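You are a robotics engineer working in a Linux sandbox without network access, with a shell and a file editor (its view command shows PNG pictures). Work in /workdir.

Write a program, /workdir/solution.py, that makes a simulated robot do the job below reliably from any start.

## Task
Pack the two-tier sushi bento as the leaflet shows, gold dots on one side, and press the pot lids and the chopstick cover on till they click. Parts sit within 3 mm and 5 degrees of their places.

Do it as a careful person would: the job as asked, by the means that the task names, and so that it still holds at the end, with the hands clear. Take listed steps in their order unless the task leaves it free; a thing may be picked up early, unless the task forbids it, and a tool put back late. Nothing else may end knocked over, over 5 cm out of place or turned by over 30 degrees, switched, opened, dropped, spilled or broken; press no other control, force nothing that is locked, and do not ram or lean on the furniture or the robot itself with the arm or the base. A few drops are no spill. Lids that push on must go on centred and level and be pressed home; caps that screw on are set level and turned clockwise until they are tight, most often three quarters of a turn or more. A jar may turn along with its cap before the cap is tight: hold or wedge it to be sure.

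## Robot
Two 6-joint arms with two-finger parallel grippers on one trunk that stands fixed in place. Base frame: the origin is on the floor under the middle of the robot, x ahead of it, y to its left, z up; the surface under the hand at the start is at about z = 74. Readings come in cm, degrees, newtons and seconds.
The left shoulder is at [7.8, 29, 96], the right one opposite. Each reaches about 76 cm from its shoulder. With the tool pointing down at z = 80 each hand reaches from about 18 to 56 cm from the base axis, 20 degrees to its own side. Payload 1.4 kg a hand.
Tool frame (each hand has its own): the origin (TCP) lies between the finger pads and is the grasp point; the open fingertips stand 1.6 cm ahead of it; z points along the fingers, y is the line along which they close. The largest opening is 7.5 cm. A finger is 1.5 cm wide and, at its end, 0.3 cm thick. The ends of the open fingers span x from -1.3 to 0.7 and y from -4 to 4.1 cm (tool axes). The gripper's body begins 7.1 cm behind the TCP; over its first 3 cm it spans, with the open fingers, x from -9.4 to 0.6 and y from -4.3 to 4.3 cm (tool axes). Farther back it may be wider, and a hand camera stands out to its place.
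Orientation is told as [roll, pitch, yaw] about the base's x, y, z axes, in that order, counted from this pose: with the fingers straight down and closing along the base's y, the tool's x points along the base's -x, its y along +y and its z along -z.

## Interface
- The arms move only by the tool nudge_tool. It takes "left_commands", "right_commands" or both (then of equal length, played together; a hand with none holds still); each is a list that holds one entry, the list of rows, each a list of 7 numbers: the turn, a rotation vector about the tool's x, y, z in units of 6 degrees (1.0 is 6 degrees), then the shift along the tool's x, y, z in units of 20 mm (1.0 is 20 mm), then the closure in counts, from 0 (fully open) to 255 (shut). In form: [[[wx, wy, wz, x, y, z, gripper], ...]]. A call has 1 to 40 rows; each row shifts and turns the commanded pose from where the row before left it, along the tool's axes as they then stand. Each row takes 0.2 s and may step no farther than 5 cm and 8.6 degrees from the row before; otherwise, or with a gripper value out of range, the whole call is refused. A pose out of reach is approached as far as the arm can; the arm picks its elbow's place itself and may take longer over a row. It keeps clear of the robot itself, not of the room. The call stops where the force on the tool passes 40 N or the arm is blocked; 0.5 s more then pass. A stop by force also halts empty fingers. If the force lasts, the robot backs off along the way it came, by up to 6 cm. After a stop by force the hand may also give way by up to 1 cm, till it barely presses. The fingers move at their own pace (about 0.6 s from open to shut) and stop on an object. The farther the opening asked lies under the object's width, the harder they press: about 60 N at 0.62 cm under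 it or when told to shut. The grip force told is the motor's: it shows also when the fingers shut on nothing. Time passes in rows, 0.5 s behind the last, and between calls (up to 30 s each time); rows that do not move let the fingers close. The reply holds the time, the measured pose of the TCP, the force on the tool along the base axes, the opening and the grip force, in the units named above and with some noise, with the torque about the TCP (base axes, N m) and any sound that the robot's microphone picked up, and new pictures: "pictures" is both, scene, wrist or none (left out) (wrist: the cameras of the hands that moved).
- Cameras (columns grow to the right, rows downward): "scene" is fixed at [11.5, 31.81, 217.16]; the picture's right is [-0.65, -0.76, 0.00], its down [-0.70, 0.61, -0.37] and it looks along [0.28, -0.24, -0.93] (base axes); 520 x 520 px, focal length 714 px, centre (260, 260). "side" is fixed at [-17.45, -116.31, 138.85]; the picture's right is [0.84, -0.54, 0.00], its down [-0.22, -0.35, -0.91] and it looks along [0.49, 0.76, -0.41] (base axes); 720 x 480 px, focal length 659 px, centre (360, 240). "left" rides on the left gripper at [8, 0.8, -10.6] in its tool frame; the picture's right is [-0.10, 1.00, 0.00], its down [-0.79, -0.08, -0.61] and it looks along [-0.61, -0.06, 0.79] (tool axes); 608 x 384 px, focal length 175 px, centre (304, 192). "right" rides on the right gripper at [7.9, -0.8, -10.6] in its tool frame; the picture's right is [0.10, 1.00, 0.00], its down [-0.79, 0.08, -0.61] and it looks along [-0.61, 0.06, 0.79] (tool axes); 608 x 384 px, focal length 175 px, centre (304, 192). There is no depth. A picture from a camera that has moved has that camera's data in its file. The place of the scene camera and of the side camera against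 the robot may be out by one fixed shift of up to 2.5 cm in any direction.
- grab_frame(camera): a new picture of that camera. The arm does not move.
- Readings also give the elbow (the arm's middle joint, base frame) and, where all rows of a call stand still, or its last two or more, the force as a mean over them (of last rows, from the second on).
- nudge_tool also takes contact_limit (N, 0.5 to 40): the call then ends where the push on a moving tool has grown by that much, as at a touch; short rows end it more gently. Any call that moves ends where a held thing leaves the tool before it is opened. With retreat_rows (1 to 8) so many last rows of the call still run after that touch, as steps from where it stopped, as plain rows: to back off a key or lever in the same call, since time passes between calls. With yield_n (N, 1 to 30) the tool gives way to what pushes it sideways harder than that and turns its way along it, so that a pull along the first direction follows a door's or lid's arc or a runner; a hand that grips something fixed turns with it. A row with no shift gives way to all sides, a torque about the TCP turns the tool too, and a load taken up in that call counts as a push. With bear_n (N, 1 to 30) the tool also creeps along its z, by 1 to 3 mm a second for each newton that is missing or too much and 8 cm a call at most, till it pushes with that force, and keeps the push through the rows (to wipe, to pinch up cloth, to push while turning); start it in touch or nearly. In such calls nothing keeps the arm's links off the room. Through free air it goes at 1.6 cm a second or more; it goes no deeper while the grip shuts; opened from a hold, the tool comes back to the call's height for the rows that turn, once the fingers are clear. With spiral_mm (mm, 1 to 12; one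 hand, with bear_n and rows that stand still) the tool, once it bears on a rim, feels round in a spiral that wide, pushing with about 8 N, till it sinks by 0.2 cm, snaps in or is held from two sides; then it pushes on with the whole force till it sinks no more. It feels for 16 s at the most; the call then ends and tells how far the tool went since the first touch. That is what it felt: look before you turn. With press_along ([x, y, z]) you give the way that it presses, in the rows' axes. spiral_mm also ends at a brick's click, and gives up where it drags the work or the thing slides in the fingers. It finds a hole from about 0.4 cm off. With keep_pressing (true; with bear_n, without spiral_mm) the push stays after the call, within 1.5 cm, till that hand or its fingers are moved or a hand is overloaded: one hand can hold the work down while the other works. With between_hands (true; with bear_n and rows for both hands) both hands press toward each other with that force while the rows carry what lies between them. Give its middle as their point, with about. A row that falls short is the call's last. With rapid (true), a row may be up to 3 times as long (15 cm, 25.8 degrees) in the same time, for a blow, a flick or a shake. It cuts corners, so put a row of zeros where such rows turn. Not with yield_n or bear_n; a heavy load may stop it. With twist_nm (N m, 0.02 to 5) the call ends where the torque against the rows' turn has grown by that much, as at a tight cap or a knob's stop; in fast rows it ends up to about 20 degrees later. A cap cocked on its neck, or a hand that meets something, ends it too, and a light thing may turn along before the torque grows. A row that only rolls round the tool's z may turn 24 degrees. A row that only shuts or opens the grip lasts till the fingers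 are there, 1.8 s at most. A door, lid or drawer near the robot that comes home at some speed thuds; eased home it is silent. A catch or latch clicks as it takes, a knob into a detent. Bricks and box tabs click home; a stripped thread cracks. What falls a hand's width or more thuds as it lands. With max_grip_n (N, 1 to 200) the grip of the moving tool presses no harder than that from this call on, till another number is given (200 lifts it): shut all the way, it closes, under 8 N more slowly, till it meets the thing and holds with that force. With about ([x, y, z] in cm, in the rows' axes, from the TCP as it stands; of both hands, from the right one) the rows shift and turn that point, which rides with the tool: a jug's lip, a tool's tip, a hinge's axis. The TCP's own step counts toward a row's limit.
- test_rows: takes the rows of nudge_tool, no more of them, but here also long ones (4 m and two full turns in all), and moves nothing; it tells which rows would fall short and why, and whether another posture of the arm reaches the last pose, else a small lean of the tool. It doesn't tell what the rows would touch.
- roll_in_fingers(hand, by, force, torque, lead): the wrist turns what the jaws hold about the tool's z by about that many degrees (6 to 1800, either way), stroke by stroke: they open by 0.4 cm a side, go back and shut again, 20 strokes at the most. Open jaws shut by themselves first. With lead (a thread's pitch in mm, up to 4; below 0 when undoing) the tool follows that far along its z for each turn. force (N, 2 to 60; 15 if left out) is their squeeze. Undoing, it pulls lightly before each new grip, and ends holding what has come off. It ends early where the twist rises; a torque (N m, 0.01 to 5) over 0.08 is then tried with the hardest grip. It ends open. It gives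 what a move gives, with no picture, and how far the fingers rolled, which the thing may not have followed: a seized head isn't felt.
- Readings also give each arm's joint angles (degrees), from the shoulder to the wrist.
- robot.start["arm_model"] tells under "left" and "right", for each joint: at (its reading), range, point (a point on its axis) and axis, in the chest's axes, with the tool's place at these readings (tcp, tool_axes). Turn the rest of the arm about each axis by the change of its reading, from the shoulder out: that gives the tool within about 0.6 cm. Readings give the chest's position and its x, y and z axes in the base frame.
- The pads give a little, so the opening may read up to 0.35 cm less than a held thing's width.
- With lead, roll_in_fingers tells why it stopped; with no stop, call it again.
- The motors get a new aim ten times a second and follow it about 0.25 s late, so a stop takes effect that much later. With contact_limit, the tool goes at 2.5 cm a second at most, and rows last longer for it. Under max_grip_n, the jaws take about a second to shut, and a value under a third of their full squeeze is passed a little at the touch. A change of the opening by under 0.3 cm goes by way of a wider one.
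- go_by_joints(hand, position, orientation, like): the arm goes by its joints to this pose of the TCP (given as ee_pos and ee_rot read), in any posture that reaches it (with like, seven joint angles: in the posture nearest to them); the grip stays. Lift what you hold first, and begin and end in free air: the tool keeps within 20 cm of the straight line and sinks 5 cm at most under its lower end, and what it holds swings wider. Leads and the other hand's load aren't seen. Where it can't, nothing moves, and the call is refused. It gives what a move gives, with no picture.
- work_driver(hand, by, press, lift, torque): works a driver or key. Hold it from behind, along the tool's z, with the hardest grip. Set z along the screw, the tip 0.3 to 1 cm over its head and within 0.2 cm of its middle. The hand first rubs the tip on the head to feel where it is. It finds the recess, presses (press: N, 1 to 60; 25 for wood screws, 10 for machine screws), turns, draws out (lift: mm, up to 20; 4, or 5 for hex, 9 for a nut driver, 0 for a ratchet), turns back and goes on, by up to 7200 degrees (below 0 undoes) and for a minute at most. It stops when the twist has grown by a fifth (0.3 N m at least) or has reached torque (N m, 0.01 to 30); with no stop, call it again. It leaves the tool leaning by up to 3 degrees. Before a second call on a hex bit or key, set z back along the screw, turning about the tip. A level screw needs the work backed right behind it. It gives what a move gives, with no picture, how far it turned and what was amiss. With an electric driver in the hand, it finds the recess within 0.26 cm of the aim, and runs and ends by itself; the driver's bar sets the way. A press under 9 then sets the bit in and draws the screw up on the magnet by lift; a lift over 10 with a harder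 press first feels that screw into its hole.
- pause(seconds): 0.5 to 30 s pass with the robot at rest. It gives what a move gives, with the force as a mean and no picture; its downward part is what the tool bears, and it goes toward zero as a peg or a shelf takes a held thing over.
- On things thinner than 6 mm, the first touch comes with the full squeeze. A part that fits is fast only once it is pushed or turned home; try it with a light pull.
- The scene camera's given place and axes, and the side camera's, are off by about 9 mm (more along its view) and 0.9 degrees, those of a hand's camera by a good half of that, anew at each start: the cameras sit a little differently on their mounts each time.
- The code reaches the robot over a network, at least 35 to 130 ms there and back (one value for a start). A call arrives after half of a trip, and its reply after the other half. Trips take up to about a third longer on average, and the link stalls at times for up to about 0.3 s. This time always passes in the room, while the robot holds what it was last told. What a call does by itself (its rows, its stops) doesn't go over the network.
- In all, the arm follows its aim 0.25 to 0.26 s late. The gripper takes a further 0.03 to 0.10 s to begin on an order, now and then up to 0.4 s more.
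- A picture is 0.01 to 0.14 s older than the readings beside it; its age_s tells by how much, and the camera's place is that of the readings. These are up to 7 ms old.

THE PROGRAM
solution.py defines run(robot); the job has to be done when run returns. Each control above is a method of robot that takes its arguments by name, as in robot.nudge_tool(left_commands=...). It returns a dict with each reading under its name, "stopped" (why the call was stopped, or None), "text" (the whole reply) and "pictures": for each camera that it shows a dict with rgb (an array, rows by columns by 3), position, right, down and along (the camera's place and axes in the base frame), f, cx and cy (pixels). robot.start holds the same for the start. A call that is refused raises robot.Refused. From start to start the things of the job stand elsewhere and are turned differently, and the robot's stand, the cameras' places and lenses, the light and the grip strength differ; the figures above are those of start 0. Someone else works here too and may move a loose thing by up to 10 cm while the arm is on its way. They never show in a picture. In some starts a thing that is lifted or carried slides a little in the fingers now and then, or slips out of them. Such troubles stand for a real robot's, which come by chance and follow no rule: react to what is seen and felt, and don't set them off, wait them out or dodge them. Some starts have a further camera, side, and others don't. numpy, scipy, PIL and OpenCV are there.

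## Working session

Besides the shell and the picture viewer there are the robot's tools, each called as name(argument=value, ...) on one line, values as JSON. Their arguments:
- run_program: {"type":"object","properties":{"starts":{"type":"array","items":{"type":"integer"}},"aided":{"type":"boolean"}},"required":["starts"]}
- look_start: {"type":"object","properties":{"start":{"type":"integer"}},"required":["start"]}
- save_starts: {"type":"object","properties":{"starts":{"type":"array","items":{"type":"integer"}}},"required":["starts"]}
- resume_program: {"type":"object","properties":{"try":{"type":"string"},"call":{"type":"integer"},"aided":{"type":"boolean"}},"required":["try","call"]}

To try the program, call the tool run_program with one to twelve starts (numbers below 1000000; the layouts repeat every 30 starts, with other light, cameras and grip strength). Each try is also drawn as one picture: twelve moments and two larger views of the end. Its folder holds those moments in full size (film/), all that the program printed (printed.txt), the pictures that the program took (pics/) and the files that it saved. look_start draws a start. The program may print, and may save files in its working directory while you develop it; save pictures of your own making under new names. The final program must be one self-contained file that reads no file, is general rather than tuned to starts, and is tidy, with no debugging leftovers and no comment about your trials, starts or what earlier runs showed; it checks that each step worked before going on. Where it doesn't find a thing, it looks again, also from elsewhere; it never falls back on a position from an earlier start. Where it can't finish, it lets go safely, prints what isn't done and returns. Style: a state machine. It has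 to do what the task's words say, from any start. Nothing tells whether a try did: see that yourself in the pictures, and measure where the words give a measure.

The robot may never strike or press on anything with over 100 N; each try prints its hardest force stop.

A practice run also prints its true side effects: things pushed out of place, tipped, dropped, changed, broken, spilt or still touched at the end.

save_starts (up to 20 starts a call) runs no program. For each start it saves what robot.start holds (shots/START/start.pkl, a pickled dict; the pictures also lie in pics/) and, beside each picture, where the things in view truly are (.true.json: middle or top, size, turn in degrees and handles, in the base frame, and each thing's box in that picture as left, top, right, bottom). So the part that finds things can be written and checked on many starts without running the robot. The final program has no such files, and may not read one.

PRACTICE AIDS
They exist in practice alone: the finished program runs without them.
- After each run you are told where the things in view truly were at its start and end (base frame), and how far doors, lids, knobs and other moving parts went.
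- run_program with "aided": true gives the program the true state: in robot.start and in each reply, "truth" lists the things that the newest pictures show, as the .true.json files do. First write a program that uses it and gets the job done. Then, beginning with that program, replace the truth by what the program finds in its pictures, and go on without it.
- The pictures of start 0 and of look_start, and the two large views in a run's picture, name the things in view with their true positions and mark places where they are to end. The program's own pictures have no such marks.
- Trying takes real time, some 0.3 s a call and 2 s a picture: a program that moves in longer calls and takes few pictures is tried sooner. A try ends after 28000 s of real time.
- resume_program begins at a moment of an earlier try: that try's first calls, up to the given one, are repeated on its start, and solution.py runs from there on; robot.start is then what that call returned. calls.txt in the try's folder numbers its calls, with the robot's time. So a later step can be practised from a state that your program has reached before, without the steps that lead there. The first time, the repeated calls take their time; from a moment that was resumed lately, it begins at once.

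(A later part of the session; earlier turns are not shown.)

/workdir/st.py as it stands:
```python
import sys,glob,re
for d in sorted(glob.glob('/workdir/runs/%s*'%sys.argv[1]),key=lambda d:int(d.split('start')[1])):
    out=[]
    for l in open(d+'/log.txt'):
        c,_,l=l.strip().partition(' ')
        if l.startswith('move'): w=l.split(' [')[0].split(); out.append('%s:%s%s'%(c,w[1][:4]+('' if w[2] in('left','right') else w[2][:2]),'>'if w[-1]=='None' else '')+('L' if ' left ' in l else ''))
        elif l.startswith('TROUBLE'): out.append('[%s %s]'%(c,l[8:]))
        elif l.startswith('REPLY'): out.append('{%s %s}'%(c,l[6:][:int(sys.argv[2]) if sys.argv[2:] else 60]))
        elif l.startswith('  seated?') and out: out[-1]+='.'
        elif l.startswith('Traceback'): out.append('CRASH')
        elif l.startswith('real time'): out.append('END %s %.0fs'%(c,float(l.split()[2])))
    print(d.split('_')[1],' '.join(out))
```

run_program(starts=[58,46,48,47,33,59,49,30,34,36,39,41], aided=true)

```text
start 58: the program ran to its end; ended at 636 s after 225 calls; force stops 0; side effects: none; picture: runs/035_start58/film.png
truly, at the start (base frame, cm): black bento tier middle [48.9, -10.2, 76.1], turned -91.0 degrees; red bento tier middle [59.5, -34.1, 76.4], turned -83.0 degrees; bento divider middle [33.3, 28.3, 75.9], turned -60.0 degrees; bento divider middle [36.1, 29.8, 75.9], turned -60.0 degrees; bento divider middle [38.8, 31.4, 75.9], turned -60.0 degrees; carrot maki middle [54.3, 38.4, 75.3], turned 29.0 degrees; carrot maki middle [52.0, 5.4, 75.9], turned 118.0 degrees; avocado maki middle [68.8, 13.8, 75.3], turned -126.0 degrees; avocado maki middle [50.2, 18.6, 75.9], turned -144.0 degrees; cabbage maki middle [60.1, 3.7, 75.7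], turned 117.0 degrees; cabbage maki middle [54.7, 30.6, 75.9], turned -74.0 degrees; rice paper roll middle [63.1, 21.9, 75.5], turned -180.0 degrees; rice ball middle [39.2, 7.5, 75.8], turned -110.0 degrees; peanut sauce pot middle [29.5, -58.2, 75.1], turned -70.0 degrees; chilli sauce pot middle [35.8, -50.9, 75.1], turned -77.0 degrees; bento lid middle [40.5, -33.3, 75.2], turned -96.0 degrees
truly, at the end (base frame, cm): black bento tier middle [48.9, -10.2, 76.1], turned -91.0 degrees; red bento tier middle [59.5, -34.1, 76.4], turned -83.0 degrees; bento divider middle [33.3, 28.3, 75.9], turned -60.0 degrees; bento divider middle [36.1, 29.8, 75.9], turned -60.0 degrees; bento divider middle [38.8, 31.4, 75.9], turned -60.0 degrees; carrot maki middle [54.3, 38.4, 75.3], turned 29.0 degrees; carrot maki middle [52.0, 5.4, 75.9], turned 118.0 degrees; avocado maki middle [68.8, 13.8, 75.3], turned -126.0 degrees; avocado maki middle [50.2, 18.6, 75.9], turned -144.0 degrees; cabbage maki middle [60.1, 3.7, 75.7], turned 117.0 degrees; cabbage maki middle [54.7, 30.6, 75.9], turned -74.0 degrees; rice paper roll middle [63.1, 21.9, 75.5], turned -180.0 degrees; rice ball middle [39.2, 7.5, 75.8], turned -110.0 degrees; peanut sauce pot middle [29.5, -58.2, 75.1], turned -70.0 degrees; chilli sauce pot middle [35.8, -50.9, 75.1], turned -77.0 degrees; bento lid middle [40.5, -33.3, 75.2], turned -96.0 degrees
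Not done: divider, divider, carrot maki, carrot maki, avocado maki, avocado maki, cabbage maki, cabbage maki, red tier, divider, chilli pot, peanut pot, pot lid, pot lid, rice paper roll, rice ball, lid, chopstick, chopstick, chopstick cover
Because the black tier has been moved

start 46: the program ran to its end; ended at 1085 s after 647 calls; force stops 0; side effects: none; picture: runs/035_start46/film.png
truly, at the start (base frame, cm): black bento tier middle [50.8, -19.5, 76.1], turned -88.0 degrees; red bento tier middle [61.3, -42.9, 76.4], turned -95.0 degrees; bento divider middle [39.9, 20.3, 75.9], turned -91.0 degrees; bento divider middle [43.1, 20.3, 75.9], turned -91.0 degrees; bento divider middle [46.3, 20.2, 75.9], turned -91.0 degrees; carrot maki middle [50.6, 12.6, 75.7], turned 171.0 degrees; carrot maki middle [32.4, 5.8, 75.3], turned 42.0 degrees; avocado maki middle [35.3, -4.8, 75.3], turned -120.0 degrees; avocado maki middle [61.1, 11.7, 75.9], turned -98.0 degrees; cabbage maki middle [48.4, -5.2, 75.3], turned 7.0 degrees; cabbage maki middle [76.3, 19.7, 75.3], turned -64.0 degrees; rice paper roll middle [60.3, 4.9, 76.1], turned -91.0 degrees; rice ball middle [41.4, 5.8, 75.6], turned -1.0 degrees; peanut sauce pot middle [33.1, -52.1, 75.1], turned 93.0 degrees; chilli sauce pot middle [58.5, -66.0, 75.1], turned 38.0 degrees; bento lid middle [44.3, -44.3, 75.2], turned -96.0 degrees
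truly, at the end (base frame, cm): black bento tier middle [39.0, 17.3, 77.6], turned -112.0 degrees; red bento tier middle [61.8, -47.8, 76.4], turned -82.0 degrees; bento divider middle [35.2, 34.6, 75.9], turned -67.0 degrees; bento divider middle [44.2, 19.0, 78.6], turned -95.0 degrees; bento divider middle [37.8, 14.4, 77.8], turned 158.0 degrees; carrot maki middle [46.6, 31.2, 75.6], turned 116.0 degrees; carrot maki middle [32.4, 5.8, 75.3], turned 42.0 degrees; avocado maki middle [35.3, -4.8, 75.3], turned -120.0 degrees; avocado maki middle [59.8, 38.4, 75.9], turned -115.0 degrees; cabbage maki middle [41.3, 29.4, 75.3], turned -40.0 degrees; cabbage maki middle [76.3, 19.7, 75.3], turned -64.0 degrees; rice paper roll middle [57.4, 32.3, 76.1], turned -106.0 degrees; rice ball middle [41.4, 5.9, 75.6], turned 0.0 degrees; peanut sauce pot middle [33.1, -52.1, 75.1], turned 93.0 degrees; chilli sauce pot middle [58.5, -66.0, 75.1], turned 38.0 degrees; bento lid middle [43.5, -47.7, 75.2], turned -94.0 degrees
Not done: divider, carrot maki, carrot maki, avocado maki, avocado maki, cabbage maki, cabbage maki, red tier, divider, chilli pot, peanut pot, pot lid, pot lid, rice paper roll, rice ball, lid, chopstick, chopstick, chopstick cover
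Because the right hand is held back

start 48: the program ran to its end; ended at 4443 s after 2455 calls; force stops 0; side effects: none; picture: runs/035_start48/film.png
truly, at the start (base frame, cm): black bento tier middle [54.5, -13.9, 76.1], turned -91.0 degrees; red bento tier middle [58.3, -42.8, 76.4], turned -94.0 degrees; bento divider middle [39.0, 20.1, 75.9], turned -88.0 degrees; bento divider middle [42.2, 20.3, 75.9], turned -88.0 degrees; bento divider middle [45.4, 20.4, 75.9], turned -88.0 degrees; carrot maki middle [61.8, 0.4, 75.9], turned -43.0 degrees; carrot maki middle [52.9, 13.3, 75.9], turned -66.0 degrees; avocado maki middle [53.5, 4.6, 75.9], turned -180.0 degrees; avocado maki middle [74.6, 22.1, 75.3], turned 50.0 degrees; cabbage maki middle [56.2, 35.0, 75.3], turned -126.0 degrees; cabbage maki middle [57.2, 21.3, 75.9], turned 148.0 degrees; rice paper roll middle [77.1, 13.1, 75.5], turned -173.0 degrees; rice ball middle [41.4, 8.2, 75.8], turned 50.0 degrees; peanut sauce pot middle [42.1, -64.8, 75.1], turned -41.0 degrees; chilli sauce pot middle [40.8, -57.8, 75.1], turned 96.0 degrees; bento lid middle [40.1, -38.3, 75.2], turned -97.0 degrees
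truly, at the end (base frame, cm): black bento tier middle [54.3, -13.7, 76.1], turned -90.0 degrees; red bento tier middle [54.4, -13.6, 80.0], turned -90.0 degrees; bento divider middle [54.5, -16.8, 80.1], turned 180.0 degrees; bento divider middle [54.4, -10.5, 75.9], turned 179.0 degrees; bento divider middle [54.4, -16.9, 75.9], turned 180.0 degrees; carrot maki middle [57.0, -7.3, 75.7], turned -56.0 degrees; carrot maki middle [51.5, -7.3, 75.7], turned -28.0 degrees; avocado maki middle [57.0, -13.8, 75.7], turned -135.0 degrees; avocado maki middle [51.5, -13.7, 75.7], turned 76.0 degrees; cabbage maki middle [51.5, -20.2, 75.7], turned -124.0 degrees; cabbage maki middle [57.1, -20.0, 75.7], turned 156.0 degrees; rice paper roll middle [54.5, -7.5, 80.1], turned 90.0 degrees; rice ball middle [54.4, -13.0, 79.9], turned -91.0 degrees; peanut sauce pot middle [51.7, -20.1, 79.7], turned 94.0 degrees; chilli sauce pot middle [57.3, -20.1, 79.7], turned -159.0 degrees; bento lid middle [54.5, -13.5, 83.0], turned -90.0 degrees

start 47: the program ran to its end; ended at 3063 s after 1897 calls; force stops 0; side effects: none; picture: runs/035_start47/film.png
truly, at the start (base frame, cm): black bento tier middle [47.3, -31.7, 76.1], turned -94.0 degrees; red bento tier middle [65.7, -62.1, 76.4], turned 95.0 degrees; bento divider middle [31.4, 3.2, 75.9], turned -63.0 degrees; bento divider middle [34.2, 4.7, 75.9], turned -63.0 degrees; bento divider middle [37.1, 6.1, 75.9], turned -63.0 degrees; carrot maki middle [72.3, 3.4, 75.3], turned -16.0 degrees; carrot maki middle [41.5, -5.8, 75.6], turned -80.0 degrees; avocado maki middle [60.7, 2.5, 75.9], turned 104.0 degrees; avocado maki middle [68.9, 13.3, 75.3], turned -148.0 degrees; cabbage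 maki middle [54.8, 3.7, 75.9], turned 175.0 degrees; cabbage maki middle [44.9, 11.4, 75.6], turned -144.0 degrees; rice paper roll middle [63.0, -9.2, 75.9], turned -39.0 degrees; rice ball middle [40.1, -14.3, 75.8], turned 116.0 degrees; peanut sauce pot middle [32.4, -69.6, 75.1], turned 15.0 degrees; chilli sauce pot middle [32.7, -77.2, 75.1], turned -156.0 degrees; bento lid middle [39.5, -54.0, 75.2], turned -90.0 degrees
truly, at the end (base frame, cm): black bento tier middle [47.3, -31.7, 76.1], turned -94.0 degrees; red bento tier middle [47.2, -31.6, 80.0], turned -94.0 degrees; bento divider middle [47.1, -34.9, 75.9], turned 176.0 degrees; bento divider middle [47.5, -28.5, 75.9], turned 176.0 degrees; bento divider middle [47.0, -34.8, 80.1], turned 176.0 degrees; carrot maki middle [44.9, -25.1, 75.7], turned 5.0 degrees; carrot maki middle [50.5, -25.6, 75.7], turned -55.0 degrees; avocado maki middle [50.2, -31.8, 75.7], turned -31.0 degrees; avocado maki middle [44.4, -31.5, 75.7], turned -136.0 degrees; cabbage maki middle [49.6, -38.3, 75.7], turned 6.0 degrees; cabbage maki middle [44.2, -38.0, 75.7], turned -122.0 degrees; rice paper roll middle [47.6, -25.3, 80.1], turned -94.0 degrees; rice ball middle [47.3, -31.1, 79.9], turned -93.0 degrees; peanut sauce pot middle [44.1, -37.9, 79.7], turned 145.0 degrees; chilli sauce pot middle [49.7, -38.3, 79.7], turned -178.0 degrees; bento lid middle [47.3, -31.7, 83.0], turned -94.0 degrees

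start 33: the program ran to its end; ended at 2778 s after 1680 calls; force stops 0; side effects: none; picture: runs/035_start33/film.png
truly, at the start (base frame, cm): black bento tier middle [49.1, -21.3, 76.1], turned -95.0 degrees; red bento tier middle [56.7, -47.8, 76.4], turned -83.0 degrees; bento divider middle [30.4, 17.7, 75.9], turned -87.0 degrees; bento divider middle [33.5, 17.9, 75.9], turned -87.0 degrees; bento divider middle [36.7, 18.1, 75.9], turned -87.0 degrees; carrot maki middle [59.3, -2.1, 75.9], turned -13.0 degrees; carrot maki middle [44.2, 21.1, 75.6], turned 0.0 degrees; avocado maki middle [30.8, -7.4, 75.3], turned -135.0 degrees; avocado maki middle [29.9, 5.7, 75.3], turned 92.0 degrees; cabbage maki middle [53.2, -3.4, 75.9], turned -134.0 degrees; cabbage maki middle [56.2, 27.8, 75.3], turned -78.0 degrees; rice paper roll middle [43.4, -0.6, 75.5], turned 177.0 degrees; rice ball middle [46.6, 11.5, 75.9], turned 179.0 degrees; peanut sauce pot middle [31.7, -59.0, 75.1], turned 1.0 degrees; chilli sauce pot middle [44.5, -62.9, 75.1], turned 96.0 degrees; bento lid middle [38.8, -44.4, 75.2], turned -83.0 degrees
truly, at the end (base frame, cm): black bento tier middle [49.2, -21.4, 76.1], turned -95.0 degrees; red bento tier middle [49.2, -21.4, 80.0], turned -95.0 degrees; bento divider middle [48.9, -24.7, 80.1], turned 175.0 degrees; bento divider middle [49.6, -18.2, 75.9], turned 174.0 degrees; bento divider middle [48.9, -24.5, 75.9], turned 175.0 degrees; carrot maki middle [52.6, -15.2, 75.7], turned 24.0 degrees; carrot maki middle [47.1, -14.8, 75.7], turned 11.0 degrees; avocado maki middle [52.0, -21.7, 75.7], turned -93.0 degrees; avocado maki middle [46.5, -21.1, 75.7], turned 112.0 degrees; cabbage maki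 middle [51.4, -28.1, 75.7], turned -70.0 degrees; cabbage maki middle [45.9, -27.6, 75.7], turned -83.0 degrees; rice paper roll middle [49.6, -15.2, 80.1], turned 85.0 degrees; rice ball middle [49.2, -20.9, 79.9], turned -96.0 degrees; peanut sauce pot middle [45.8, -27.8, 79.7], turned 128.0 degrees; chilli sauce pot middle [51.4, -28.2, 79.7], turned -150.0 degrees; bento lid middle [49.3, -21.5, 83.0], turned 85.0 degrees

start 59: the program ran to its end; ended at 2783 s after 1454 calls; force stops 0; side effects: none; picture: runs/035_start59/film.png
truly, at the start (base frame, cm): black bento tier middle [47.5, -20.0, 76.1], turned -90.0 degrees; red bento tier middle [56.9, -42.4, 76.4], turned 85.0 degrees; bento divider middle [32.5, 19.2, 75.9], turned -111.0 degrees; bento divider middle [35.5, 18.1, 75.9], turned -111.0 degrees; bento divider middle [38.5, 17.0, 75.9], turned -111.0 degrees; carrot maki middle [47.4, 10.5, 75.9], turned -31.0 degrees; carrot maki middle [42.3, -0.2, 75.6], turned 118.0 degrees; avocado maki middle [43.2, 27.1, 75.3], turned -145.0 degrees; avocado maki middle [66.5, 14.0, 75.3], turned 104.0 degrees; cabbage maki middle [28.6, -2.1, 75.3], turned 170.0 degrees; cabbage maki middle [65.9, 25.1, 75.3], turned 107.0 degrees; rice paper roll middle [61.9, -2.3, 76.1], turned 88.0 degrees; rice ball middle [51.2, -3.9, 75.9], turned 8.0 degrees; peanut sauce pot middle [30.7, -58.1, 75.1], turned -101.0 degrees; chilli sauce pot middle [47.3, -68.1, 75.1], turned 34.0 degrees; bento lid middle [40.7, -42.4, 75.2], turned -91.0 degrees
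truly, at the end (base frame, cm): black bento tier middle [47.6, -20.0, 76.1], turned -90.0 degrees; red bento tier middle [47.7, -19.9, 80.0], turned -90.0 degrees; bento divider middle [47.7, -23.1, 80.1], turned -180.0 degrees; bento divider middle [47.5, -16.8, 75.9], turned 180.0 degrees; bento divider middle [47.5, -23.2, 75.9], turned 180.0 degrees; carrot maki middle [44.7, -13.6, 75.7], turned 28.0 degrees; carrot maki middle [50.3, -13.6, 75.7], turned -167.0 degrees; avocado maki middle [44.8, -19.9, 75.7], turned -124.0 degrees; avocado maki middle [50.2, -20.1, 75.7], turned 117.0 degrees; cabbage maki middle [50.3, -26.5, 75.7], turned -135.0 degrees; cabbage maki middle [44.8, -26.5, 75.7], turned 105.0 degrees; rice paper roll middle [47.6, -13.6, 80.1], turned 90.0 degrees; rice ball middle [47.6, -19.2, 79.9], turned -90.0 degrees; peanut sauce pot middle [44.9, -26.5, 79.7], turned 31.0 degrees; chilli sauce pot middle [50.5, -26.4, 79.7], turned 153.0 degrees; bento lid middle [47.7, -19.9, 83.0], turned -90.0 degrees
Not done: chopstick, chopstick, chopstick cover
Because the chopstick is out of reach

start 49: the program ran to its end; ended at 2760 s after 1705 calls; force stops 0; side effects: none; picture: runs/035_start49/film.png
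truly, at the start (base frame, cm): black bento tier middle [37.2, -24.0, 76.1], turned -90.0 degrees; red bento tier middle [48.6, -50.8, 76.4], turned -107.0 degrees; bento divider middle [21.9, 13.9, 75.9], turned -74.0 degrees; bento divider middle [25.0, 14.7, 75.9], turned -74.0 degrees; bento divider middle [28.1, 15.6, 75.9], turned -74.0 degrees; carrot maki middle [61.7, 10.6, 75.3], turned -128.0 degrees; carrot maki middle [44.0, 11.8, 75.9], turned -100.0 degrees; avocado maki middle [26.5, -4.6, 75.8], turned -96.0 degrees; avocado maki middle [36.5, 21.9, 75.3], turned -66.0 degrees; cabbage maki middle [44.4, 21.7, 75.3], turned 149.0 degrees; cabbage maki middle [60.8, 0.2, 75.3], turned 147.0 degrees; rice paper roll middle [38.0, -8.7, 76.1], turned -71.0 degrees; rice ball middle [35.1, 6.2, 75.7], turned 109.0 degrees; peanut sauce pot middle [22.5, -72.4, 75.1], turned -172.0 degrees; chilli sauce pot middle [46.4, -69.2, 75.1], turned 29.0 degrees; bento lid middle [29.5, -49.0, 75.2], turned -90.0 degrees
truly, at the end (base frame, cm): black bento tier middle [37.3, -23.9, 76.1], turned -91.0 degrees; red bento tier middle [37.4, -23.8, 80.0], turned -90.0 degrees; bento divider middle [37.5, -27.1, 80.1], turned 179.0 degrees; bento divider middle [37.5, -20.7, 75.9], turned 179.0 degrees; bento divider middle [37.3, -27.2, 75.9], turned 179.0 degrees; carrot maki middle [34.6, -17.5, 75.7], turned -119.0 degrees; carrot maki middle [40.2, -17.6, 75.7], turned -68.0 degrees; avocado maki middle [40.3, -24.0, 75.7], turned -82.0 degrees; avocado maki middle [34.6, -23.9, 75.7], turned -85.0 degrees; cabbage maki middle [34.6, -30.4, 75.7], turned 133.0 degrees; cabbage maki middle [40.1, -30.6, 75.7], turned -169.0 degrees; rice paper roll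 middle [37.5, -17.5, 80.1], turned -90.0 degrees; rice ball middle [37.2, -23.1, 79.9], turned -92.0 degrees; peanut sauce pot middle [34.7, -30.4, 79.7], turned -36.0 degrees; chilli sauce pot middle [40.2, -30.4, 79.7], turned 150.0 degrees; bento lid middle [37.5, -23.9, 83.0], turned 90.0 degrees

start 30: the program ran to its end; ended at 4051 s after 2435 calls; force stops 0; side effects: none; picture: runs/035_start30/film.png
truly, at the start (base frame, cm): black bento tier middle [50.7, -9.4, 76.1], turned -85.0 degrees; red bento tier middle [61.1, -32.9, 76.4], turned -90.0 degrees; bento divider middle [39.4, 24.3, 75.9], turned -81.0 degrees; bento divider middle [42.6, 24.8, 75.9], turned -81.0 degrees; bento divider middle [45.7, 25.3, 75.9], turned -81.0 degrees; carrot maki middle [36.9, 11.6, 75.7], turned 100.0 degrees; carrot maki middle [57.5, 40.9, 75.3], turned 12.0 degrees; avocado maki middle [68.9, 4.6, 75.8], turned -159.0 degrees; avocado maki middle [56.5, 11.7, 75.9], turned 31.0 degrees; cabbage maki middle [60.4, 5.1, 75.9], turned 78.0 degrees; cabbage maki middle [43.1, 40.2, 75.3], turned 171.0 degrees; rice paper roll middle [65.9, 12.6, 76.1], turned -65.0 degrees; rice ball middle [46.1, 9.1, 75.7], turned 106.0 degrees; peanut sauce pot middle [34.2, -35.3, 75.1], turned 86.0 degrees; chilli sauce pot middle [65.1, -51.9, 75.1], turned -126.0 degrees; bento lid middle [44.7, -31.6, 75.2], turned -90.0 degrees
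truly, at the end (base frame, cm): black bento tier middle [50.9, -9.3, 76.1], turned -85.0 degrees; red bento tier middle [51.0, -9.3, 80.0], turned -85.0 degrees; bento divider middle [51.2, -12.5, 75.9], turned -175.0 degrees; bento divider middle [51.3, -12.4, 80.1], turned 5.0 degrees; bento divider middle [50.7, -6.1, 75.9], turned 6.0 degrees; carrot maki middle [53.1, -2.7, 75.7], turned 108.0 degrees; carrot maki middle [47.5, -3.2, 75.7], turned -92.0 degrees; avocado maki middle [53.6, -9.1, 75.7], turned -154.0 degrees; avocado maki middle [48.1, -9.6, 75.7], turned 64.0 degrees; cabbage maki middle [54.2, -15.5, 75.7], turned 114.0 degrees; cabbage maki middle [48.8, -16.1, 75.7], turned -175.0 degrees; rice paper roll middle [50.3, -2.9, 80.1], turned -85.0 degrees; rice ball middle [51.0, -8.6, 79.9], turned -86.0 degrees; peanut sauce pot middle [48.8, -15.9, 79.7], turned 179.0 degrees; chilli sauce pot middle [54.2, -15.6, 79.7], turned -29.0 degrees; bento lid middle [51.0, -9.3, 83.0], turned 95.0 degrees

start 34: the program ran to its end; ended at 4218 s after 2177 calls; force stops 0; side effects: none; picture: runs/035_start34/film.png
truly, at the start (base frame, cm): black bento tier middle [46.9, -15.0, 76.1], turned -92.0 degrees; red bento tier middle [56.8, -37.8, 76.4], turned -82.0 degrees; bento divider middle [35.5, 21.1, 75.9], turned -120.0 degrees; bento divider middle [38.3, 19.6, 75.9], turned -120.0 degrees; bento divider middle [41.1, 18.0, 75.9], turned -120.0 degrees; carrot maki middle [52.1, 5.9, 75.9], turned -3.0 degrees; carrot maki middle [45.6, 1.4, 75.7], turned -110.0 degrees; avocado maki middle [62.8, 18.9, 75.7], turned 55.0 degrees; avocado maki middle [29.3, 1.0, 75.3], turned 157.0 degrees; cabbage maki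 middle [49.9, 15.8, 75.9], turned 92.0 degrees; cabbage maki middle [42.5, 31.7, 75.3], turned 145.0 degrees; rice paper roll middle [63.2, 5.0, 75.8], turned -26.0 degrees; rice ball middle [49.5, 22.7, 75.9], turned -78.0 degrees; peanut sauce pot middle [58.4, -53.4, 75.1], turned -78.0 degrees; chilli sauce pot middle [32.1, -54.3, 75.1], turned -137.0 degrees; bento lid middle [39.0, -37.6, 75.2], turned -86.0 degrees
truly, at the end (base frame, cm): black bento tier middle [47.1, -15.0, 76.1], turned -92.0 degrees; red bento tier middle [47.1, -14.9, 80.0], turned -92.0 degrees; bento divider middle [47.0, -18.1, 80.1], turned 178.0 degrees; bento divider middle [47.2, -11.7, 75.9], turned 177.0 degrees; bento divider middle [47.0, -18.2, 75.9], turned 177.0 degrees; carrot maki middle [44.6, -8.5, 75.7], turned -62.0 degrees; carrot maki middle [50.1, -8.7, 75.7], turned -82.0 degrees; avocado maki middle [44.3, -14.8, 75.7], turned 63.0 degrees; avocado maki middle [49.9, -15.2, 75.7], turned -160.0 degrees; cabbage maki middle [49.6, -21.6, 75.7], turned 95.0 degrees; cabbage maki middle [44.0, -21.4, 75.7], turned 142.0 degrees; rice paper roll middle [47.3, -8.6, 80.1], turned -92.0 degrees; rice ball middle [47.1, -14.1, 79.9], turned -93.0 degrees; peanut sauce pot middle [44.1, -21.3, 79.7], turned 54.0 degrees; chilli sauce pot middle [49.6, -21.5, 79.7], turned -4.0 degrees; bento lid middle [47.1, -14.8, 83.0], turned 87.0 degrees
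Not done: chopstick cover
Because the chopstick cover is out of reach

start 36: the program ran to its end; ended at 2977 s after 1809 calls; force stops 0; side effects: none; picture: runs/035_start36/film.png
truly, at the start (base frame, cm): black bento tier middle [42.5, -15.1, 76.1], turned -84.0 degrees; red bento tier middle [55.8, -51.9, 76.4], turned 107.0 degrees; bento divider middle [28.6, 18.6, 75.9], turned -85.0 degrees; bento divider middle [31.7, 18.9, 75.9], turned -85.0 degrees; bento divider middle [34.9, 19.1, 75.9], turned -85.0 degrees; carrot maki middle [21.7, 2.8, 75.3], turned -60.0 degrees; carrot maki middle [34.7, 1.4, 75.8], turned 101.0 degrees; avocado maki middle [61.9, 24.9, 75.3], turned -35.0 degrees; avocado maki middle [28.9, 34.1, 75.3], turned -46.0 degrees; cabbage maki middle [48.8, 24.6, 75.9], turned -89.0 degrees; cabbage maki middle [71.4, 15.3, 75.3], turned 105.0 degrees; rice paper roll middle [57.6, 0.3, 75.9], turned -137.0 degrees; rice ball middle [49.1, 33.6, 75.3], turned -150.0 degrees; peanut sauce pot middle [22.5, -35.9, 75.1], turned 14.0 degrees; chilli sauce pot middle [26.5, -55.7, 75.1], turned 62.0 degrees; bento lid middle [33.7, -41.4, 75.2], turned -89.0 degrees
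truly, at the end (base frame, cm): black bento tier middle [42.6, -15.1, 76.1], turned -84.0 degrees; red bento tier middle [42.5, -15.0, 80.0], turned -84.0 degrees; bento divider middle [42.8, -18.2, 80.1], turned -174.0 degrees; bento divider middle [42.3, -11.9, 75.9], turned -174.0 degrees; bento divider middle [42.9, -18.3, 75.9], turned -174.0 degrees; carrot maki middle [39.1, -9.0, 75.7], turned -88.0 degrees; carrot maki middle [44.6, -8.5, 75.7], turned 149.0 degrees; avocado maki middle [45.3, -15.0, 75.7], turned -39.0 degrees; avocado maki middle [39.8, -15.5, 75.7], turned 178.0 degrees; cabbage maki middle [40.4, -21.9, 75.7], turned -88.0 degrees; cabbage maki middle [45.9, -21.3, 75.7], turned 92.0 degrees; rice paper roll middle [41.8, -8.7, 80.1], turned 95.0 degrees; rice ball middle [42.4, -14.5, 79.9], turned -84.0 degrees; peanut sauce pot middle [40.5, -21.8, 79.7], turned -177.0 degrees; chilli sauce pot middle [46.0, -21.3, 79.7], turned -158.0 degrees; bento lid middle [42.4, -15.1, 83.0], turned 95.0 degrees

start 39: the program ran to its end; ended at 3344 s after 2031 calls; force stops 0; side effects: none; picture: runs/035_start39/film.png
truly, at the start (base frame, cm): black bento tier middle [46.7, -28.2, 76.1], turned -93.0 degrees; red bento tier middle [56.0, -54.4, 76.4], turned -85.0 degrees; bento divider middle [32.0, 9.6, 75.9], turned -81.0 degrees; bento divider middle [35.2, 10.1, 75.9], turned -81.0 degrees; bento divider middle [38.3, 10.6, 75.9], turned -81.0 degrees; carrot maki middle [44.8, -11.2, 75.3], turned 138.0 degrees; carrot maki middle [44.9, 15.1, 75.3], turned 137.0 degrees; avocado maki middle [28.1, -15.2, 75.3], turned 3.0 degrees; avocado maki middle [44.0, -3.0, 75.3], turned 77.0 degrees; cabbage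 maki middle [45.8, 6.7, 75.3], turned 6.0 degrees; cabbage maki middle [66.4, -1.5, 75.7], turned 5.0 degrees; rice paper roll middle [73.8, -1.5, 75.5], turned 32.0 degrees; rice ball middle [31.6, -5.9, 75.7], turned -63.0 degrees; peanut sauce pot middle [42.8, -86.2, 75.1], turned 110.0 degrees; chilli sauce pot middle [42.7, -74.9, 75.1], turned -142.0 degrees; bento lid middle [36.9, -54.3, 75.2], turned -83.0 degrees
truly, at the end (base frame, cm): black bento tier middle [46.9, -28.3, 76.1], turned -92.0 degrees; red bento tier middle [47.0, -28.3, 80.0], turned -92.0 degrees; bento divider middle [46.9, -31.5, 80.1], turned 178.0 degrees; bento divider middle [46.8, -31.5, 75.9], turned 178.0 degrees; bento divider middle [46.9, -25.1, 75.9], turned 178.0 degrees; carrot maki middle [49.9, -21.9, 75.7], turned 20.0 degrees; carrot maki middle [44.3, -21.6, 75.7], turned 166.0 degrees; avocado maki middle [49.7, -28.4, 75.7], turned 41.0 degrees; avocado maki middle [44.1, -28.2, 75.7], turned 120.0 degrees; cabbage maki middle [44.0, -34.6, 75.7], turned 39.0 degrees; cabbage maki middle [49.6, -34.8, 75.7], turned 43.0 degrees; rice paper roll middle [47.0, -22.1, 80.1], turned 86.0 degrees; rice ball middle [47.0, -27.7, 79.9], turned -94.0 degrees; peanut sauce pot middle [43.9, -34.6, 79.7], turned -134.0 degrees; chilli sauce pot middle [49.5, -35.1, 79.7], turned -28.0 degrees; bento lid middle [47.0, -28.4, 83.0], turned 88.0 degrees

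start 41: the program ran to its end; ended at 2768 s after 1680 calls; force stops 0; side effects: none; picture: runs/035_start41/film.png
truly, at the start (base frame, cm): black bento tier middle [44.2, -12.5, 76.1], turned -89.0 degrees; red bento tier middle [52.8, -37.3, 76.4], turned -99.0 degrees; bento divider middle [25.4, 28.7, 75.9], turned -105.0 degrees; bento divider middle [28.5, 27.9, 75.9], turned -105.0 degrees; bento divider middle [31.6, 27.0, 75.9], turned -105.0 degrees; carrot maki middle [52.1, 13.8, 75.9], turned -4.0 degrees; carrot maki middle [56.0, 3.7, 75.8], turned 77.0 degrees; avocado maki middle [37.2, 11.3, 75.6], turned 96.0 degrees; avocado maki middle [35.4, 3.9, 75.6], turned 126.0 degrees; cabbage maki middle [48.4, 5.3, 75.9], turned 150.0 degrees; cabbage maki middle [36.3, 37.0, 75.3], turned -20.0 degrees; rice paper roll middle [61.4, 22.0, 75.5], turned 171.0 degrees; rice ball middle [27.9, 9.2, 75.7], turned 53.0 degrees; peanut sauce pot middle [41.6, -57.1, 75.1], turned 28.0 degrees; chilli sauce pot middle [35.3, -48.9, 75.1], turned 123.0 degrees; bento lid middle [31.8, -36.0, 75.2], turned -4.0 degrees
truly, at the end (base frame, cm): black bento tier middle [44.3, -12.5, 76.1], turned -89.0 degrees; red bento tier middle [44.3, -12.4, 80.0], turned -90.0 degrees; bento divider middle [44.4, -15.6, 80.1], turned -180.0 degrees; bento divider middle [44.4, -9.3, 75.9], turned -180.0 degrees; bento divider middle [44.4, -15.6, 75.9], turned -179.0 degrees; carrot maki middle [41.5, -6.0, 75.7], turned -75.0 degrees; carrot maki middle [47.1, -6.0, 75.7], turned 169.0 degrees; avocado maki middle [41.7, -12.6, 75.7], turned 154.0 degrees; avocado maki middle [47.1, -12.5, 75.7], turned -167.0 degrees; cabbage maki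 middle [47.3, -19.1, 75.7], turned -166.0 degrees; cabbage maki middle [41.7, -19.0, 75.7], turned -46.0 degrees; rice paper roll middle [44.2, -6.1, 80.1], turned -89.0 degrees; rice ball middle [44.2, -11.8, 79.9], turned -90.0 degrees; peanut sauce pot middle [41.6, -19.0, 79.7], turned 148.0 degrees; chilli sauce pot middle [47.3, -18.9, 79.7], turned -120.0 degrees; bento lid middle [44.4, -12.5, 83.0], turned 90.0 degrees
```

```bash
cd /workdir && export OMP_NUM_THREADS=1 && python st.py 035 2>&1 | cut -c1-220 | head -90; cat lg.py | head -30
```

```text
start30 49:divi. 125:diviL. 208:carrma. 266:carrmaL. 349:carrma. 407:carrma. 471:avocma>L 511:avocma. 571:avocma>L 606:avocma. 677:cabbma>L 710:cabbma. 780:cabbma>L 821:cabbma. 900:redti. 948:diviL....... 1109:divi. 1173
start33 49:divi. 117:divi. 188:carrma> 229:carrma. 303:carrma>L 340:carrma. 418:avocma. 467:avocma. 516:avocma. 570:cabbma. 639:cabbma. 699:cabbma>L 735:cabbma. 813:redti. 884:divi. 954:chilpo. 1009:peanpo. 1053:potli {1
start34 49:divi. 117:divi. 186:carrma. 253:carrmaL. 311:carrma. 374:carrma. 435:avocma. 490:avocma>L 526:avocma. 585:cabbma>L 624:cabbma. 691:cabbma>L 728:cabbma. 798:redti. 852:divi.......... [985 the divider does not g
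start36 51:divi. 118:divi. 184:carrma. 243:carrma> 302:carrmaL. 376:carrmaL. 448:carrmaL. 503:avocma>L 545:avocma. 603:avocmaL. 682:avocma. 738:cabbma>L {756 stopped in row 8 (left hand): the held thing left the tool; } 
start39 49:divi. 124:divi. 187:carrma. 254:carrma. 312:carrma>L 349:carrma. 414:carrma. 478:avocma. 550:avocma. 611:cabbma>L 658:cabbma. 714:cabbma. 786:cabbma. 846:cabbma. 928:redti. 988:divi.. 1072:chilpo> 1109:chilpo.
start41 51:divi. 117:diviL.. 197:carrma> 242:carrma. 314:carrmaL. 371:carrmaL. 429:avocma. 492:avocma. 555:avocma. 616:cabbma. 677:cabbma>L 715:cabbma. 787:redti. 840:divi. 924:chilpo. 969:peanpo. 1023:potli {1051 None [
start46 49:divi. 116:divi.......... [294 the divider does not go in] [337 the divider does not go into the black tier] [381 the divider does not go into the black tier] [426 the divider does not go into the black tier] [
start47 49:divi. 116:divi. 188:carrma. 248:carrma. 352:carrma>L 397:carrma. 451:avocma> 489:avocma. 560:avocma>L 601:avocma. 670:cabbma>L 707:cabbma. 757:cabbma. 819:cabbma. 898:redti. 950:divi. 1011:chilpo.......... [11
start48 49:divi. 129:divi. 205:carrma>L 249:carrma. 315:carrma>L 358:carrma. 433:avocma. 495:avocma>L 541:avocma. 619:cabbma>L 660:cabbma. 725:cabbma>L 764:cabbma. 824:cabbma. 905:carrma. 964:carrma. 1024:redti.. 1096:di
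start49 51:divi. 113:divi.. 191:carrma. 253:carrma>L 289:carrma. 344:carrma. 392:avocma. 454:avocma>L 495:avocma. 558:avocma. 614:cabbma> 666:cabbma. 737:cabbma>L 779:cabbma. 848:redti. 899:divi. 982:chilpo. 1035:peanpo.
start58 [26 the right camera does not make out the black tier] [52 the right camera does not make out the lid] [78 the black tier has been moved] [102 the black tier has been moved] [126 the black tier has been moved] [1
start59 49:divi. 116:divi. 179:carrma. 239:carrma. 299:carrma. 355:avocma>L 391:avocma. 451:avocma>L {468 stopped in row 7 (left hand): the held thing left the tool; } [468 the left arm stopped: stopped in row 7 (left ha
"""python3 lg.py RUN from to [all]: the log between two calls, without the matches of bystanders"""
import sys,re
run,a,b=sys.argv[1],int(sys.argv[2]),int(sys.argv[3])
f=(f'/tmp/rp/{run[1:]}' if run[0]=='r' else f'/workdir/runs/{run}')+'/log.txt'
for l in open(f):
    m=re.match(r' *(\d+) ',l)
    if m and a<=int(m[1])<=b:
        if not sys.argv[4:] and (' match ' in l or 'settle' in l): continue
        if ' 0 0.00 chi 0' in l: continue
        print(re.sub(r' +',' ',l.rstrip())[:170])
```

```bash
cd /workdir && head -c 5000 runs/035_start58/log.txt; echo ......; head -c 6000 runs/035_start46/log.txt
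```

```text
   0 STATE SURVEY 20 None real 0
   0   route 0.3 0 0
   1   swing right 21 [-84.87 -19.87 104.41  85.16  -0.12   0.46] lead [ 0.01  0.17 -0.22]
   1   route 0.3 0 0
   2   swing left 21 [-84.39 -19.07 103.89  85.58  -0.4   -0.01] lead [-0.1   0.22 -0.22]
   3 found leaflet [  0.68  79.65 -13.8  -90.  ]
   3 found black tier [ 0.38 24.42  7.02 75.  ]
   4   route 0.3 0 0
   5   swing left 23 [  0.48 -24.41  64.95  80.06  -0.44  -0.14] lead [-0.26 -0.1   0.23]
   5   route 0.3 0 0
   7   swing right 40 [63.09 47.08 38.61 94.11  0.2   0.21] lead [-0.19  0.28 -0.24]
   8   route 0.3 0 0
   9   swing right 13 [62.13 46.93 42.88 90.44  7.92 31.42] lead [ 0.12 -0.04 -0.32]
  10   route 0.3 0 0
  11   swing right 13 [70.51 39.44 57.38 83.58  0.32 62.5 ] lead [-0.09  0.15  0.29]
  12   route 0.3 0 2
  13   swing right 17 [ 73.97  24.25  71.14  74.92 -11.86   4.68] lead [-0.11  0.15  0.15]
  14   route 0.3 0 4
  15   swing right 16 [ 55.09  50.42  44.17  87.09   7.61 -21.12] lead [0.21 0.25 0.2 ]
  16   route 0.3 0 0
  17   swing right 13 [ 55.03  42.51  61.05  76.9    0.2  -60.93] lead [0.05 0.06 0.22]
  18   route 0.3 0 0
  19   swing right 15 [ 64.99  54.31  43.14  82.39  -7.68 -17.04] lead [-0.13  0.04 -0.21]
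  20   route 0.3 0 0
  21   swing right 12 [54.31 52.57 36.72 93.12 14.3   9.28] lead [ 0.03 -0.01  0.31]
  22   route 0.3 0 0
  24   swing right 40 [-84.39 -19.54 104.1   85.63  -0.04  -0.21] lead [-0.21  0.08 -0.26]
  24   route 0.3 0 0
  25   swing left 23 [-84.79 -19.99 104.76  84.93   0.28  -0.11] lead [-0.17  0.11 -0.1 ]
  26     match black tier 131 0.13 chi 8 blur 28.2 [ 0.22  8.25  0.83  0.55 -3.09 12.8 ]
  26     match lid 134 0.02 chi 2 blur 28.2 [ 3.07  5.06  0.04  0.48 -1.21 -5.73]
  26     match black tier 125 0.09 chi 2 blur 30.3 [ 0.37 -2.08  0.57 -0.82 -1.45  5.9 ]
  26     match lid 81 0.09 chi 6 blur 30.3 [-11.22  -0.14  -0.08   0.73   2.52  -2.83]
  26     match black tier 88 0.15 chi 13 blur 31.2 [-10.18   8.22   0.31   1.7   -1.09  13.51]
  26     match lid 150 0.09 chi 2 blur 31.2 [ 0.8  -0.21 -0.13  0.79  0.76 11.8 ]
  26     match black tier 109 0.05 chi 1 blur 26.4 [-0.    0.69 -0.23  2.45 -0.6  -3.74]
  26     match lid 98 0.03 chi 0 blur 26.4 [ 2.7   0.55  0.16  0.04 -1.   -2.31]
  26     match black tier 133 0.05 chi 0 blur 32.6 [ 0.27  0.35 -0.14 -0.66  0.5  -1.32]
  26     match lid 108 0.14 chi 8 blur 32.6 [-1.26  7.77  1.23  3.62 -1.74 12.27]
  26     match black tier 138 0.02 chi 1 blur 35.7 [ 0.48 -0.56  0.36 -1.06 -1.24 -2.74]
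  26     match lid 148 0.02 chi 0 blur 35.7 [-0.7  -0.06 -0.21  0.03  0.86 -1.59]
  26     match black tier 102 0.05 chi 0 blur 38.9 [-0.81  0.68 -0.05  0.73 -0.17 -4.26]
  26     match lid 119 0.04 chi 0 blur 38.9 [ 0.97  0.1  -0.01 -0.29 -0.26 -0.82]
  26     match black tier 150 0.07 chi 4 blur 30.6 [ 0.44 -1.58 -1.08 -3.66  1.55  9.79]
  26     match lid 150 0.05 chi 2 blur 30.6 [ 0.04 -1.11  0.25  2.8  -1.85  1.59]
  26 scores right [('black tier', np.float64(0.06)), ('lid', np.float64(0.05))]
  26 TROUBLE the right camera does not make out the black tier
  26 STATE SURVEY 20 None real 56
  26   route 0.3 0 0
  28   swing right 75 [-84.29 -19.85 104.99  85.06  -0.24  -0.2 ] lead [-0.17 -0.03  0.04]
  29 found leaflet [  0.68  79.65 -13.8  -90.  ]
  29 found black tier [ 0.39 24.42  7.02 75.  ]
  30   route 0.3 0 0
  31   swing left 23 [  0.42 -25.22  65.92  79.8   -0.27  -0.16] lead [-0.   -0.12  0.4 ]
  31   route 0.3 0 0
  33   swing right 40 [63.37 47.95 37.17 94.48 -0.   -0.17] lead [-0.18 -0.1  -0.18]
  34   route 0.3 0 0
  35   swing right 13 [62.09 47.48 42.69 90.43  7.57 31.25] lead [ 0.01 -0.    0.  ]
  36   route 0.3 0 0
  37   swing right 13 [70.55 39.5  56.98 83.97  0.23 62.45] lead [-0.09  0.13  0.15]
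  38   route 0.3 0 2
  39   swing right 17 [ 73.9   24.93  69.77  76.04 -11.5    4.65] lead [-0.09  0.01  0.  ]
  40   route 0.3 0 4
  41   swing right 16 [ 55.06  50.71  43.3   87.38   7.5  -21.19] lead [0.04 0.09 0.08]
  42   route 0.3 0 0
  43   swing right 13 [ 55.08  42.95  60.38  77.07   0.12 -61.28] lead [-0.05 -0.13  0.27]
  44   route 0.3 0 0
  45   swing right 15 [ 65.08  54.92  42.32  82.75  -7.84 -17.03] lead [-0.16 -0.07 -0.08]
  46   route 0.3 0 0
  47   swing right 12 [54.1  53.43 35.7  93.75 14.63  9.31] lead [-0.06 -0.02  0.49]
  48   route 0.3 0 0
  50   swing right 40 [-85.06 -20.05 104.64  85.41   0.18   0.45] lead [ 0.   -0.04 -0.17]
  50   route 0.3 0 0
  51   swing left 23 [-84.3  -20.41 104.96  84.95   0.21  -0.49] lead [-0.32 -0.01 -0.13]
  52     match black tier 129 0.10 chi 6 blur 28.3 [ 0.08  8.32  0.06  1.39 -1.04 12.89]
  52     match lid 148 0.02 chi 1 blur 28.3 [ 0.84  2.93  0.16  0.25 -0.76 -0.59]
  52     match black tier 126 0.09 chi 2 blur 30.5 [ 0.27 -2.4   0.53 -1.    0.36  6.78]
  52     match lid 82 0.09 chi 7 blur 30.5 [-11.38  -0.11  -0.05   0.79   2.7   -6.54]
  52     match black tier 89 0.19 chi 8 blur 31.0 [-3.25  9.94  0.28  1.81 -1.73 12.91]
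  52     match lid 120 0.12 chi 5 blur 31.0 [......
   0 STATE SURVEY 20 None real 0
   0   route 0.3 0 0
   1   swing right 21 [-84.71 -19.63 104.6   85.23  -0.03   0.41] lead [-0.06  0.07 -0.07]
   1   route 0.3 0 0
   2   swing left 21 [-84.65 -19.84 104.76  85.18  -0.16   0.25] lead [-0.05  0.02 -0.06]
   3 found leaflet [  0.85  85.05 -18.3  -97.5 ]
   3 found black tier [  0.92  50.97 -18.63  93.  ]
   4   route 0.3 0 0
   5   swing left 23 [ -0.1  -25.09  65.56  80.03   0.04  -0.15] lead [0.02 0.02 0.31]
   5   route 0.3 0 0
   6   swing right 31 [13.94 37.38 54.81 75.51  0.17 -0.14] lead [ 0.02  0.14 -0.15]
   7   route 0.3 0 0
   8   swing right 13 [12.75 38.3  57.15 72.54  8.03 31.37] lead [ 0.03 -0.08 -0.29]
   9   route 0.3 0 0
  10   swing right 14 [21.36 55.04 35.35 89.08  0.17 62.44] lead [-0.02  0.09 -0.16]
  11   route 0.3 0 0
  12   swing right 17 [ 21.54  50.45  49.02  70.37 -11.09   8.13] lead [0.04 0.01 0.26]
  13   route 0.3 0 0
  14   swing right 15 [  5.61  44.08  54.55  70.96   9.31 -21.06] lead [ 0.08 -0.02  0.3 ]
  15   route 0.3 0 0
  16   swing right 15 [  6.38  56.25  35.54  87.87   0.41 -62.08] lead [-0.11  0.04 -0.1 ]
  17   route 0.3 0 0
  18   swing right 16 [ 15.82  49.95  50.61  68.43  -8.06 -17.24] lead [0.15 0.04 0.35]
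  19   route 0.3 0 0
  20   swing right 13 [ 4.62 44.52 50.5  76.09 16.56  9.59] lead [ 0.08 -0.02  0.53]
  21   route 0.3 0 0
  22   swing right 31 [-84.6  -19.83 105.    84.73  -0.    -0.  ] lead [-0.14  0.11  0.05]
  22   route 0.3 0 0
  23   swing left 23 [-84.9  -20.4  104.9   85.09  -0.06   0.19] lead [ 0.   -0.02 -0.15]
  24     match black tier 97 0.99 chi 2 blur 26.3 [ 0.28 -0.77  0.22 -1.65 -2.87  0.7 ]
  24     match lid 92 0.72 chi 2 blur 26.3 [-0.63 -2.98  0.61 -1.85 -2.97  0.83]
  24     match black tier 107 1.00 chi 1 blur 28.1 [-0.01 -0.7   0.34 -2.03 -2.29  0.17]
  24     match lid 100 0.72 chi 1 blur 28.1 [-0.27 -3.09  0.34 -0.97 -2.19  0.1 ]
  24     match black tier 99 0.96 chi 3 blur 31.5 [ 0.31 -0.25 -0.21 -2.36 -3.55 -0.55]
  24     match lid 97 0.64 chi 26 blur 31.5 [-2.14 -0.12  2.21 -4.   -4.41  0.14]
  24     match black tier 107 0.99 chi 1 blur 34.7 [ 0.12 -0.3  -0.05 -1.58 -2.88  0.3 ]
  24     match lid 107 0.71 chi 1 blur 34.7 [-1.73 -3.42 -0.09  0.44 -1.58 -1.05]
  24     match black tier 107 0.99 chi 2 blur 30.6 [-0.38 -0.68  0.41 -2.63 -2.29  0.17]
  24     match lid 94 0.73 chi 2 blur 30.6 [ 1.51 -3.44  0.53 -2.   -2.56  0.41]
  24     match black tier 128 0.98 chi 3 blur 32.7 [-0.19 -0.47  0.14 -4.12 -1.79 -0.33]
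  24     match lid 141 0.50 chi 1 blur 32.7 [ 0.57 -2.01  0.3  -1.13 -2.5   0.44]
  24     match black tier 118 0.98 chi 2 blur 36.3 [-0.05 -0.29  0.13 -2.81 -2.35  0.07]
  24     match lid 123 0.36 chi 3 blur 36.3 [ 1.39  0.64  0.16 -2.37 -3.97  0.4 ]
  24     match black tier 103 0.98 chi 2 blur 28.6 [-0.42 -0.72  0.44 -2.84 -1.96  0.01]
  24     match lid 105 0.32 chi 0 blur 28.6 [-0.74 -0.07  0.15  0.25 -1.12 -0.3 ]
  24 scores right [('black tier', np.float64(0.92)), ('lid', np.float64(0.52))]
  24     match black tier 107 1.00 chi 1 blur 28.1 [-0.01 -0.7   0.34 -2.03 -2.29  0.17]
  24   snap 1 ['black tier'] []
  24     TRUTH black tier [ 0.43  0.07 -0.  ] yaw -179.1 lean 0.0/0
  24     match black tier 116 0.99 chi 2 blur 3.8 [ 0.15  0.13 -0.03 -0.77 -0.04  0.01]
  24   snap 2 ['black tier'] []
  24     TRUTH black tier [0.15 0.09 0.  ] yaw -177.5 lean 0.0/0
  24     match black tier 107 0.97 chi 1 blur 2.2 [-0.06 -0.01  0.01 -0.09 -0.21 -0.08]
  24   snap 3 ['black tier'] []
  24     TRUTH black tier [ 0.15  0.04 -0.  ] yaw -178.0 lean 0.0/0
  24     match black tier 102 0.98 chi 0 blur 2.0 [-0.09 -0.07  0.01 -0.14 -0.03 -0.1 ]
  24   snap 4 ['black tier'] []
  24     TRUTH black tier [ 0.17  0.   -0.  ] yaw -178.2 lean 0.0/0
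  24     match black tier 109 0.97 chi 1 blur 2.3 [ 0.1  -0.    0.03  0.2  -0.08  0.08]
  24   snap 5 ['black tier'] []
  24     TRUTH black tier [ 0.18  0.02 -0.  ] yaw -178.7 lean 0.0/0
  24     match black tier 96 1.00 chi 1 blur 1.7 [ 0.15  0.05 -0.06  0.12 -0.06  0.28]
  24   snap 6 ['black tier'] []
  24     TRUTH black tier [ 0.17  0.04 -0.  ] yaw -178.7 lean 0.0/0
  24     match black tier 129 0.92 chi 2 blur 2.2 [ 0.16  0.15 -0.07 -0.01  0.   -0.01]
  24   snap 7 ['black tier'] []
  24     TRUTH black tier [0.13 0.03 0.  ] yaw -179.0 lean 0.0/0
  24     match black tier 98 0.96 chi 2 blur 2.0 [ 0.16  0.03 -0.11  0.06 -0.39 -0.26]
  24   snap 8 ['black tier'] []
  24     TRUTH black tier [ 0.14 -0.    0.  ] yaw -179.3 lean 0.0/0
  24 errors right [ 0.   -0.16  0.47  2.95 -1.86 -0.31  0.01  0.02 -0.03  0.01  0.   -0.   -0.    0.   -0.    0.  ]
  24     match black tier 56 0.96 chi 0 blur 12.9 [ 1.11  0.26 -0.25  0.14 -0.3   0.53]
  24 found leaflet [  0.86  85.5  -19.2  -97.5 ]
  24 found lid [  0.77  45.12 -44.28  84.  ]
  24     match lid 51 0.97 chi 0 blur 13.4 [-0.03  0.47  0.02  0.04 -0.01  0.77]
  24 found red tier [  0.83  61.8  -42.9   87.  ]
  24     match red tier 100 0.99 chi 1 blur 13.1 [-0.41 -0.24 -1.58 -0.03 -0.07 -1.81]
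  24 found chopstick cover [  0.85  66.7  -17.75  99.  ]
  24     match chopstick cover 74 1.00 chi 0 blur 12.8 [-0.08  0.14 -0.46  0.04  0.04 -0.13]
  24 found rice paper roll [ 0.61 60.21  5.31 95.35]
  24 found divider [ 0.52 42.57 20.67 90.  ]
  24 found divider [ 0.47 45.87 20.67 87.  ]
  24 found divider [ 0.42 39.71 20.67 90.  ]
  24 found carrot maki [ 0.6  32.03  5.95  0.  ]
  24 found carrot maki [ 0.55 50.07 12.99  0.  ]
  24 found avocado maki [ 0.74 35.11 -4.61  0.  ]
  24 found avocado maki [ 0.6  61.07 12.11  0.  ]
  24 found cabbage maki [ 0.57 48.09 -5.05  0.  ]
  24 found cabbage maki [ 0.5  76.03 20.47  0.  ]
  24 found chilli pot [  0.83  58.78 -65.86   0.  ]
  24 found peanut pot [  0.8   33.26 -52.     0.  ]
  24 found pot lid [  0.94  65.14 -59.5    0.  ]
  24 found pot lid [  0.92  37.86 -67.86   0.  ]
  24 found rice ball [ 0.64 41.3   5.98  0.  ]
  24 found chopstick [  0.7   38.76 -19.88  96.  ]
  24 found chopstick [  0.69  35.02 -20.1   96.  ]
  
```

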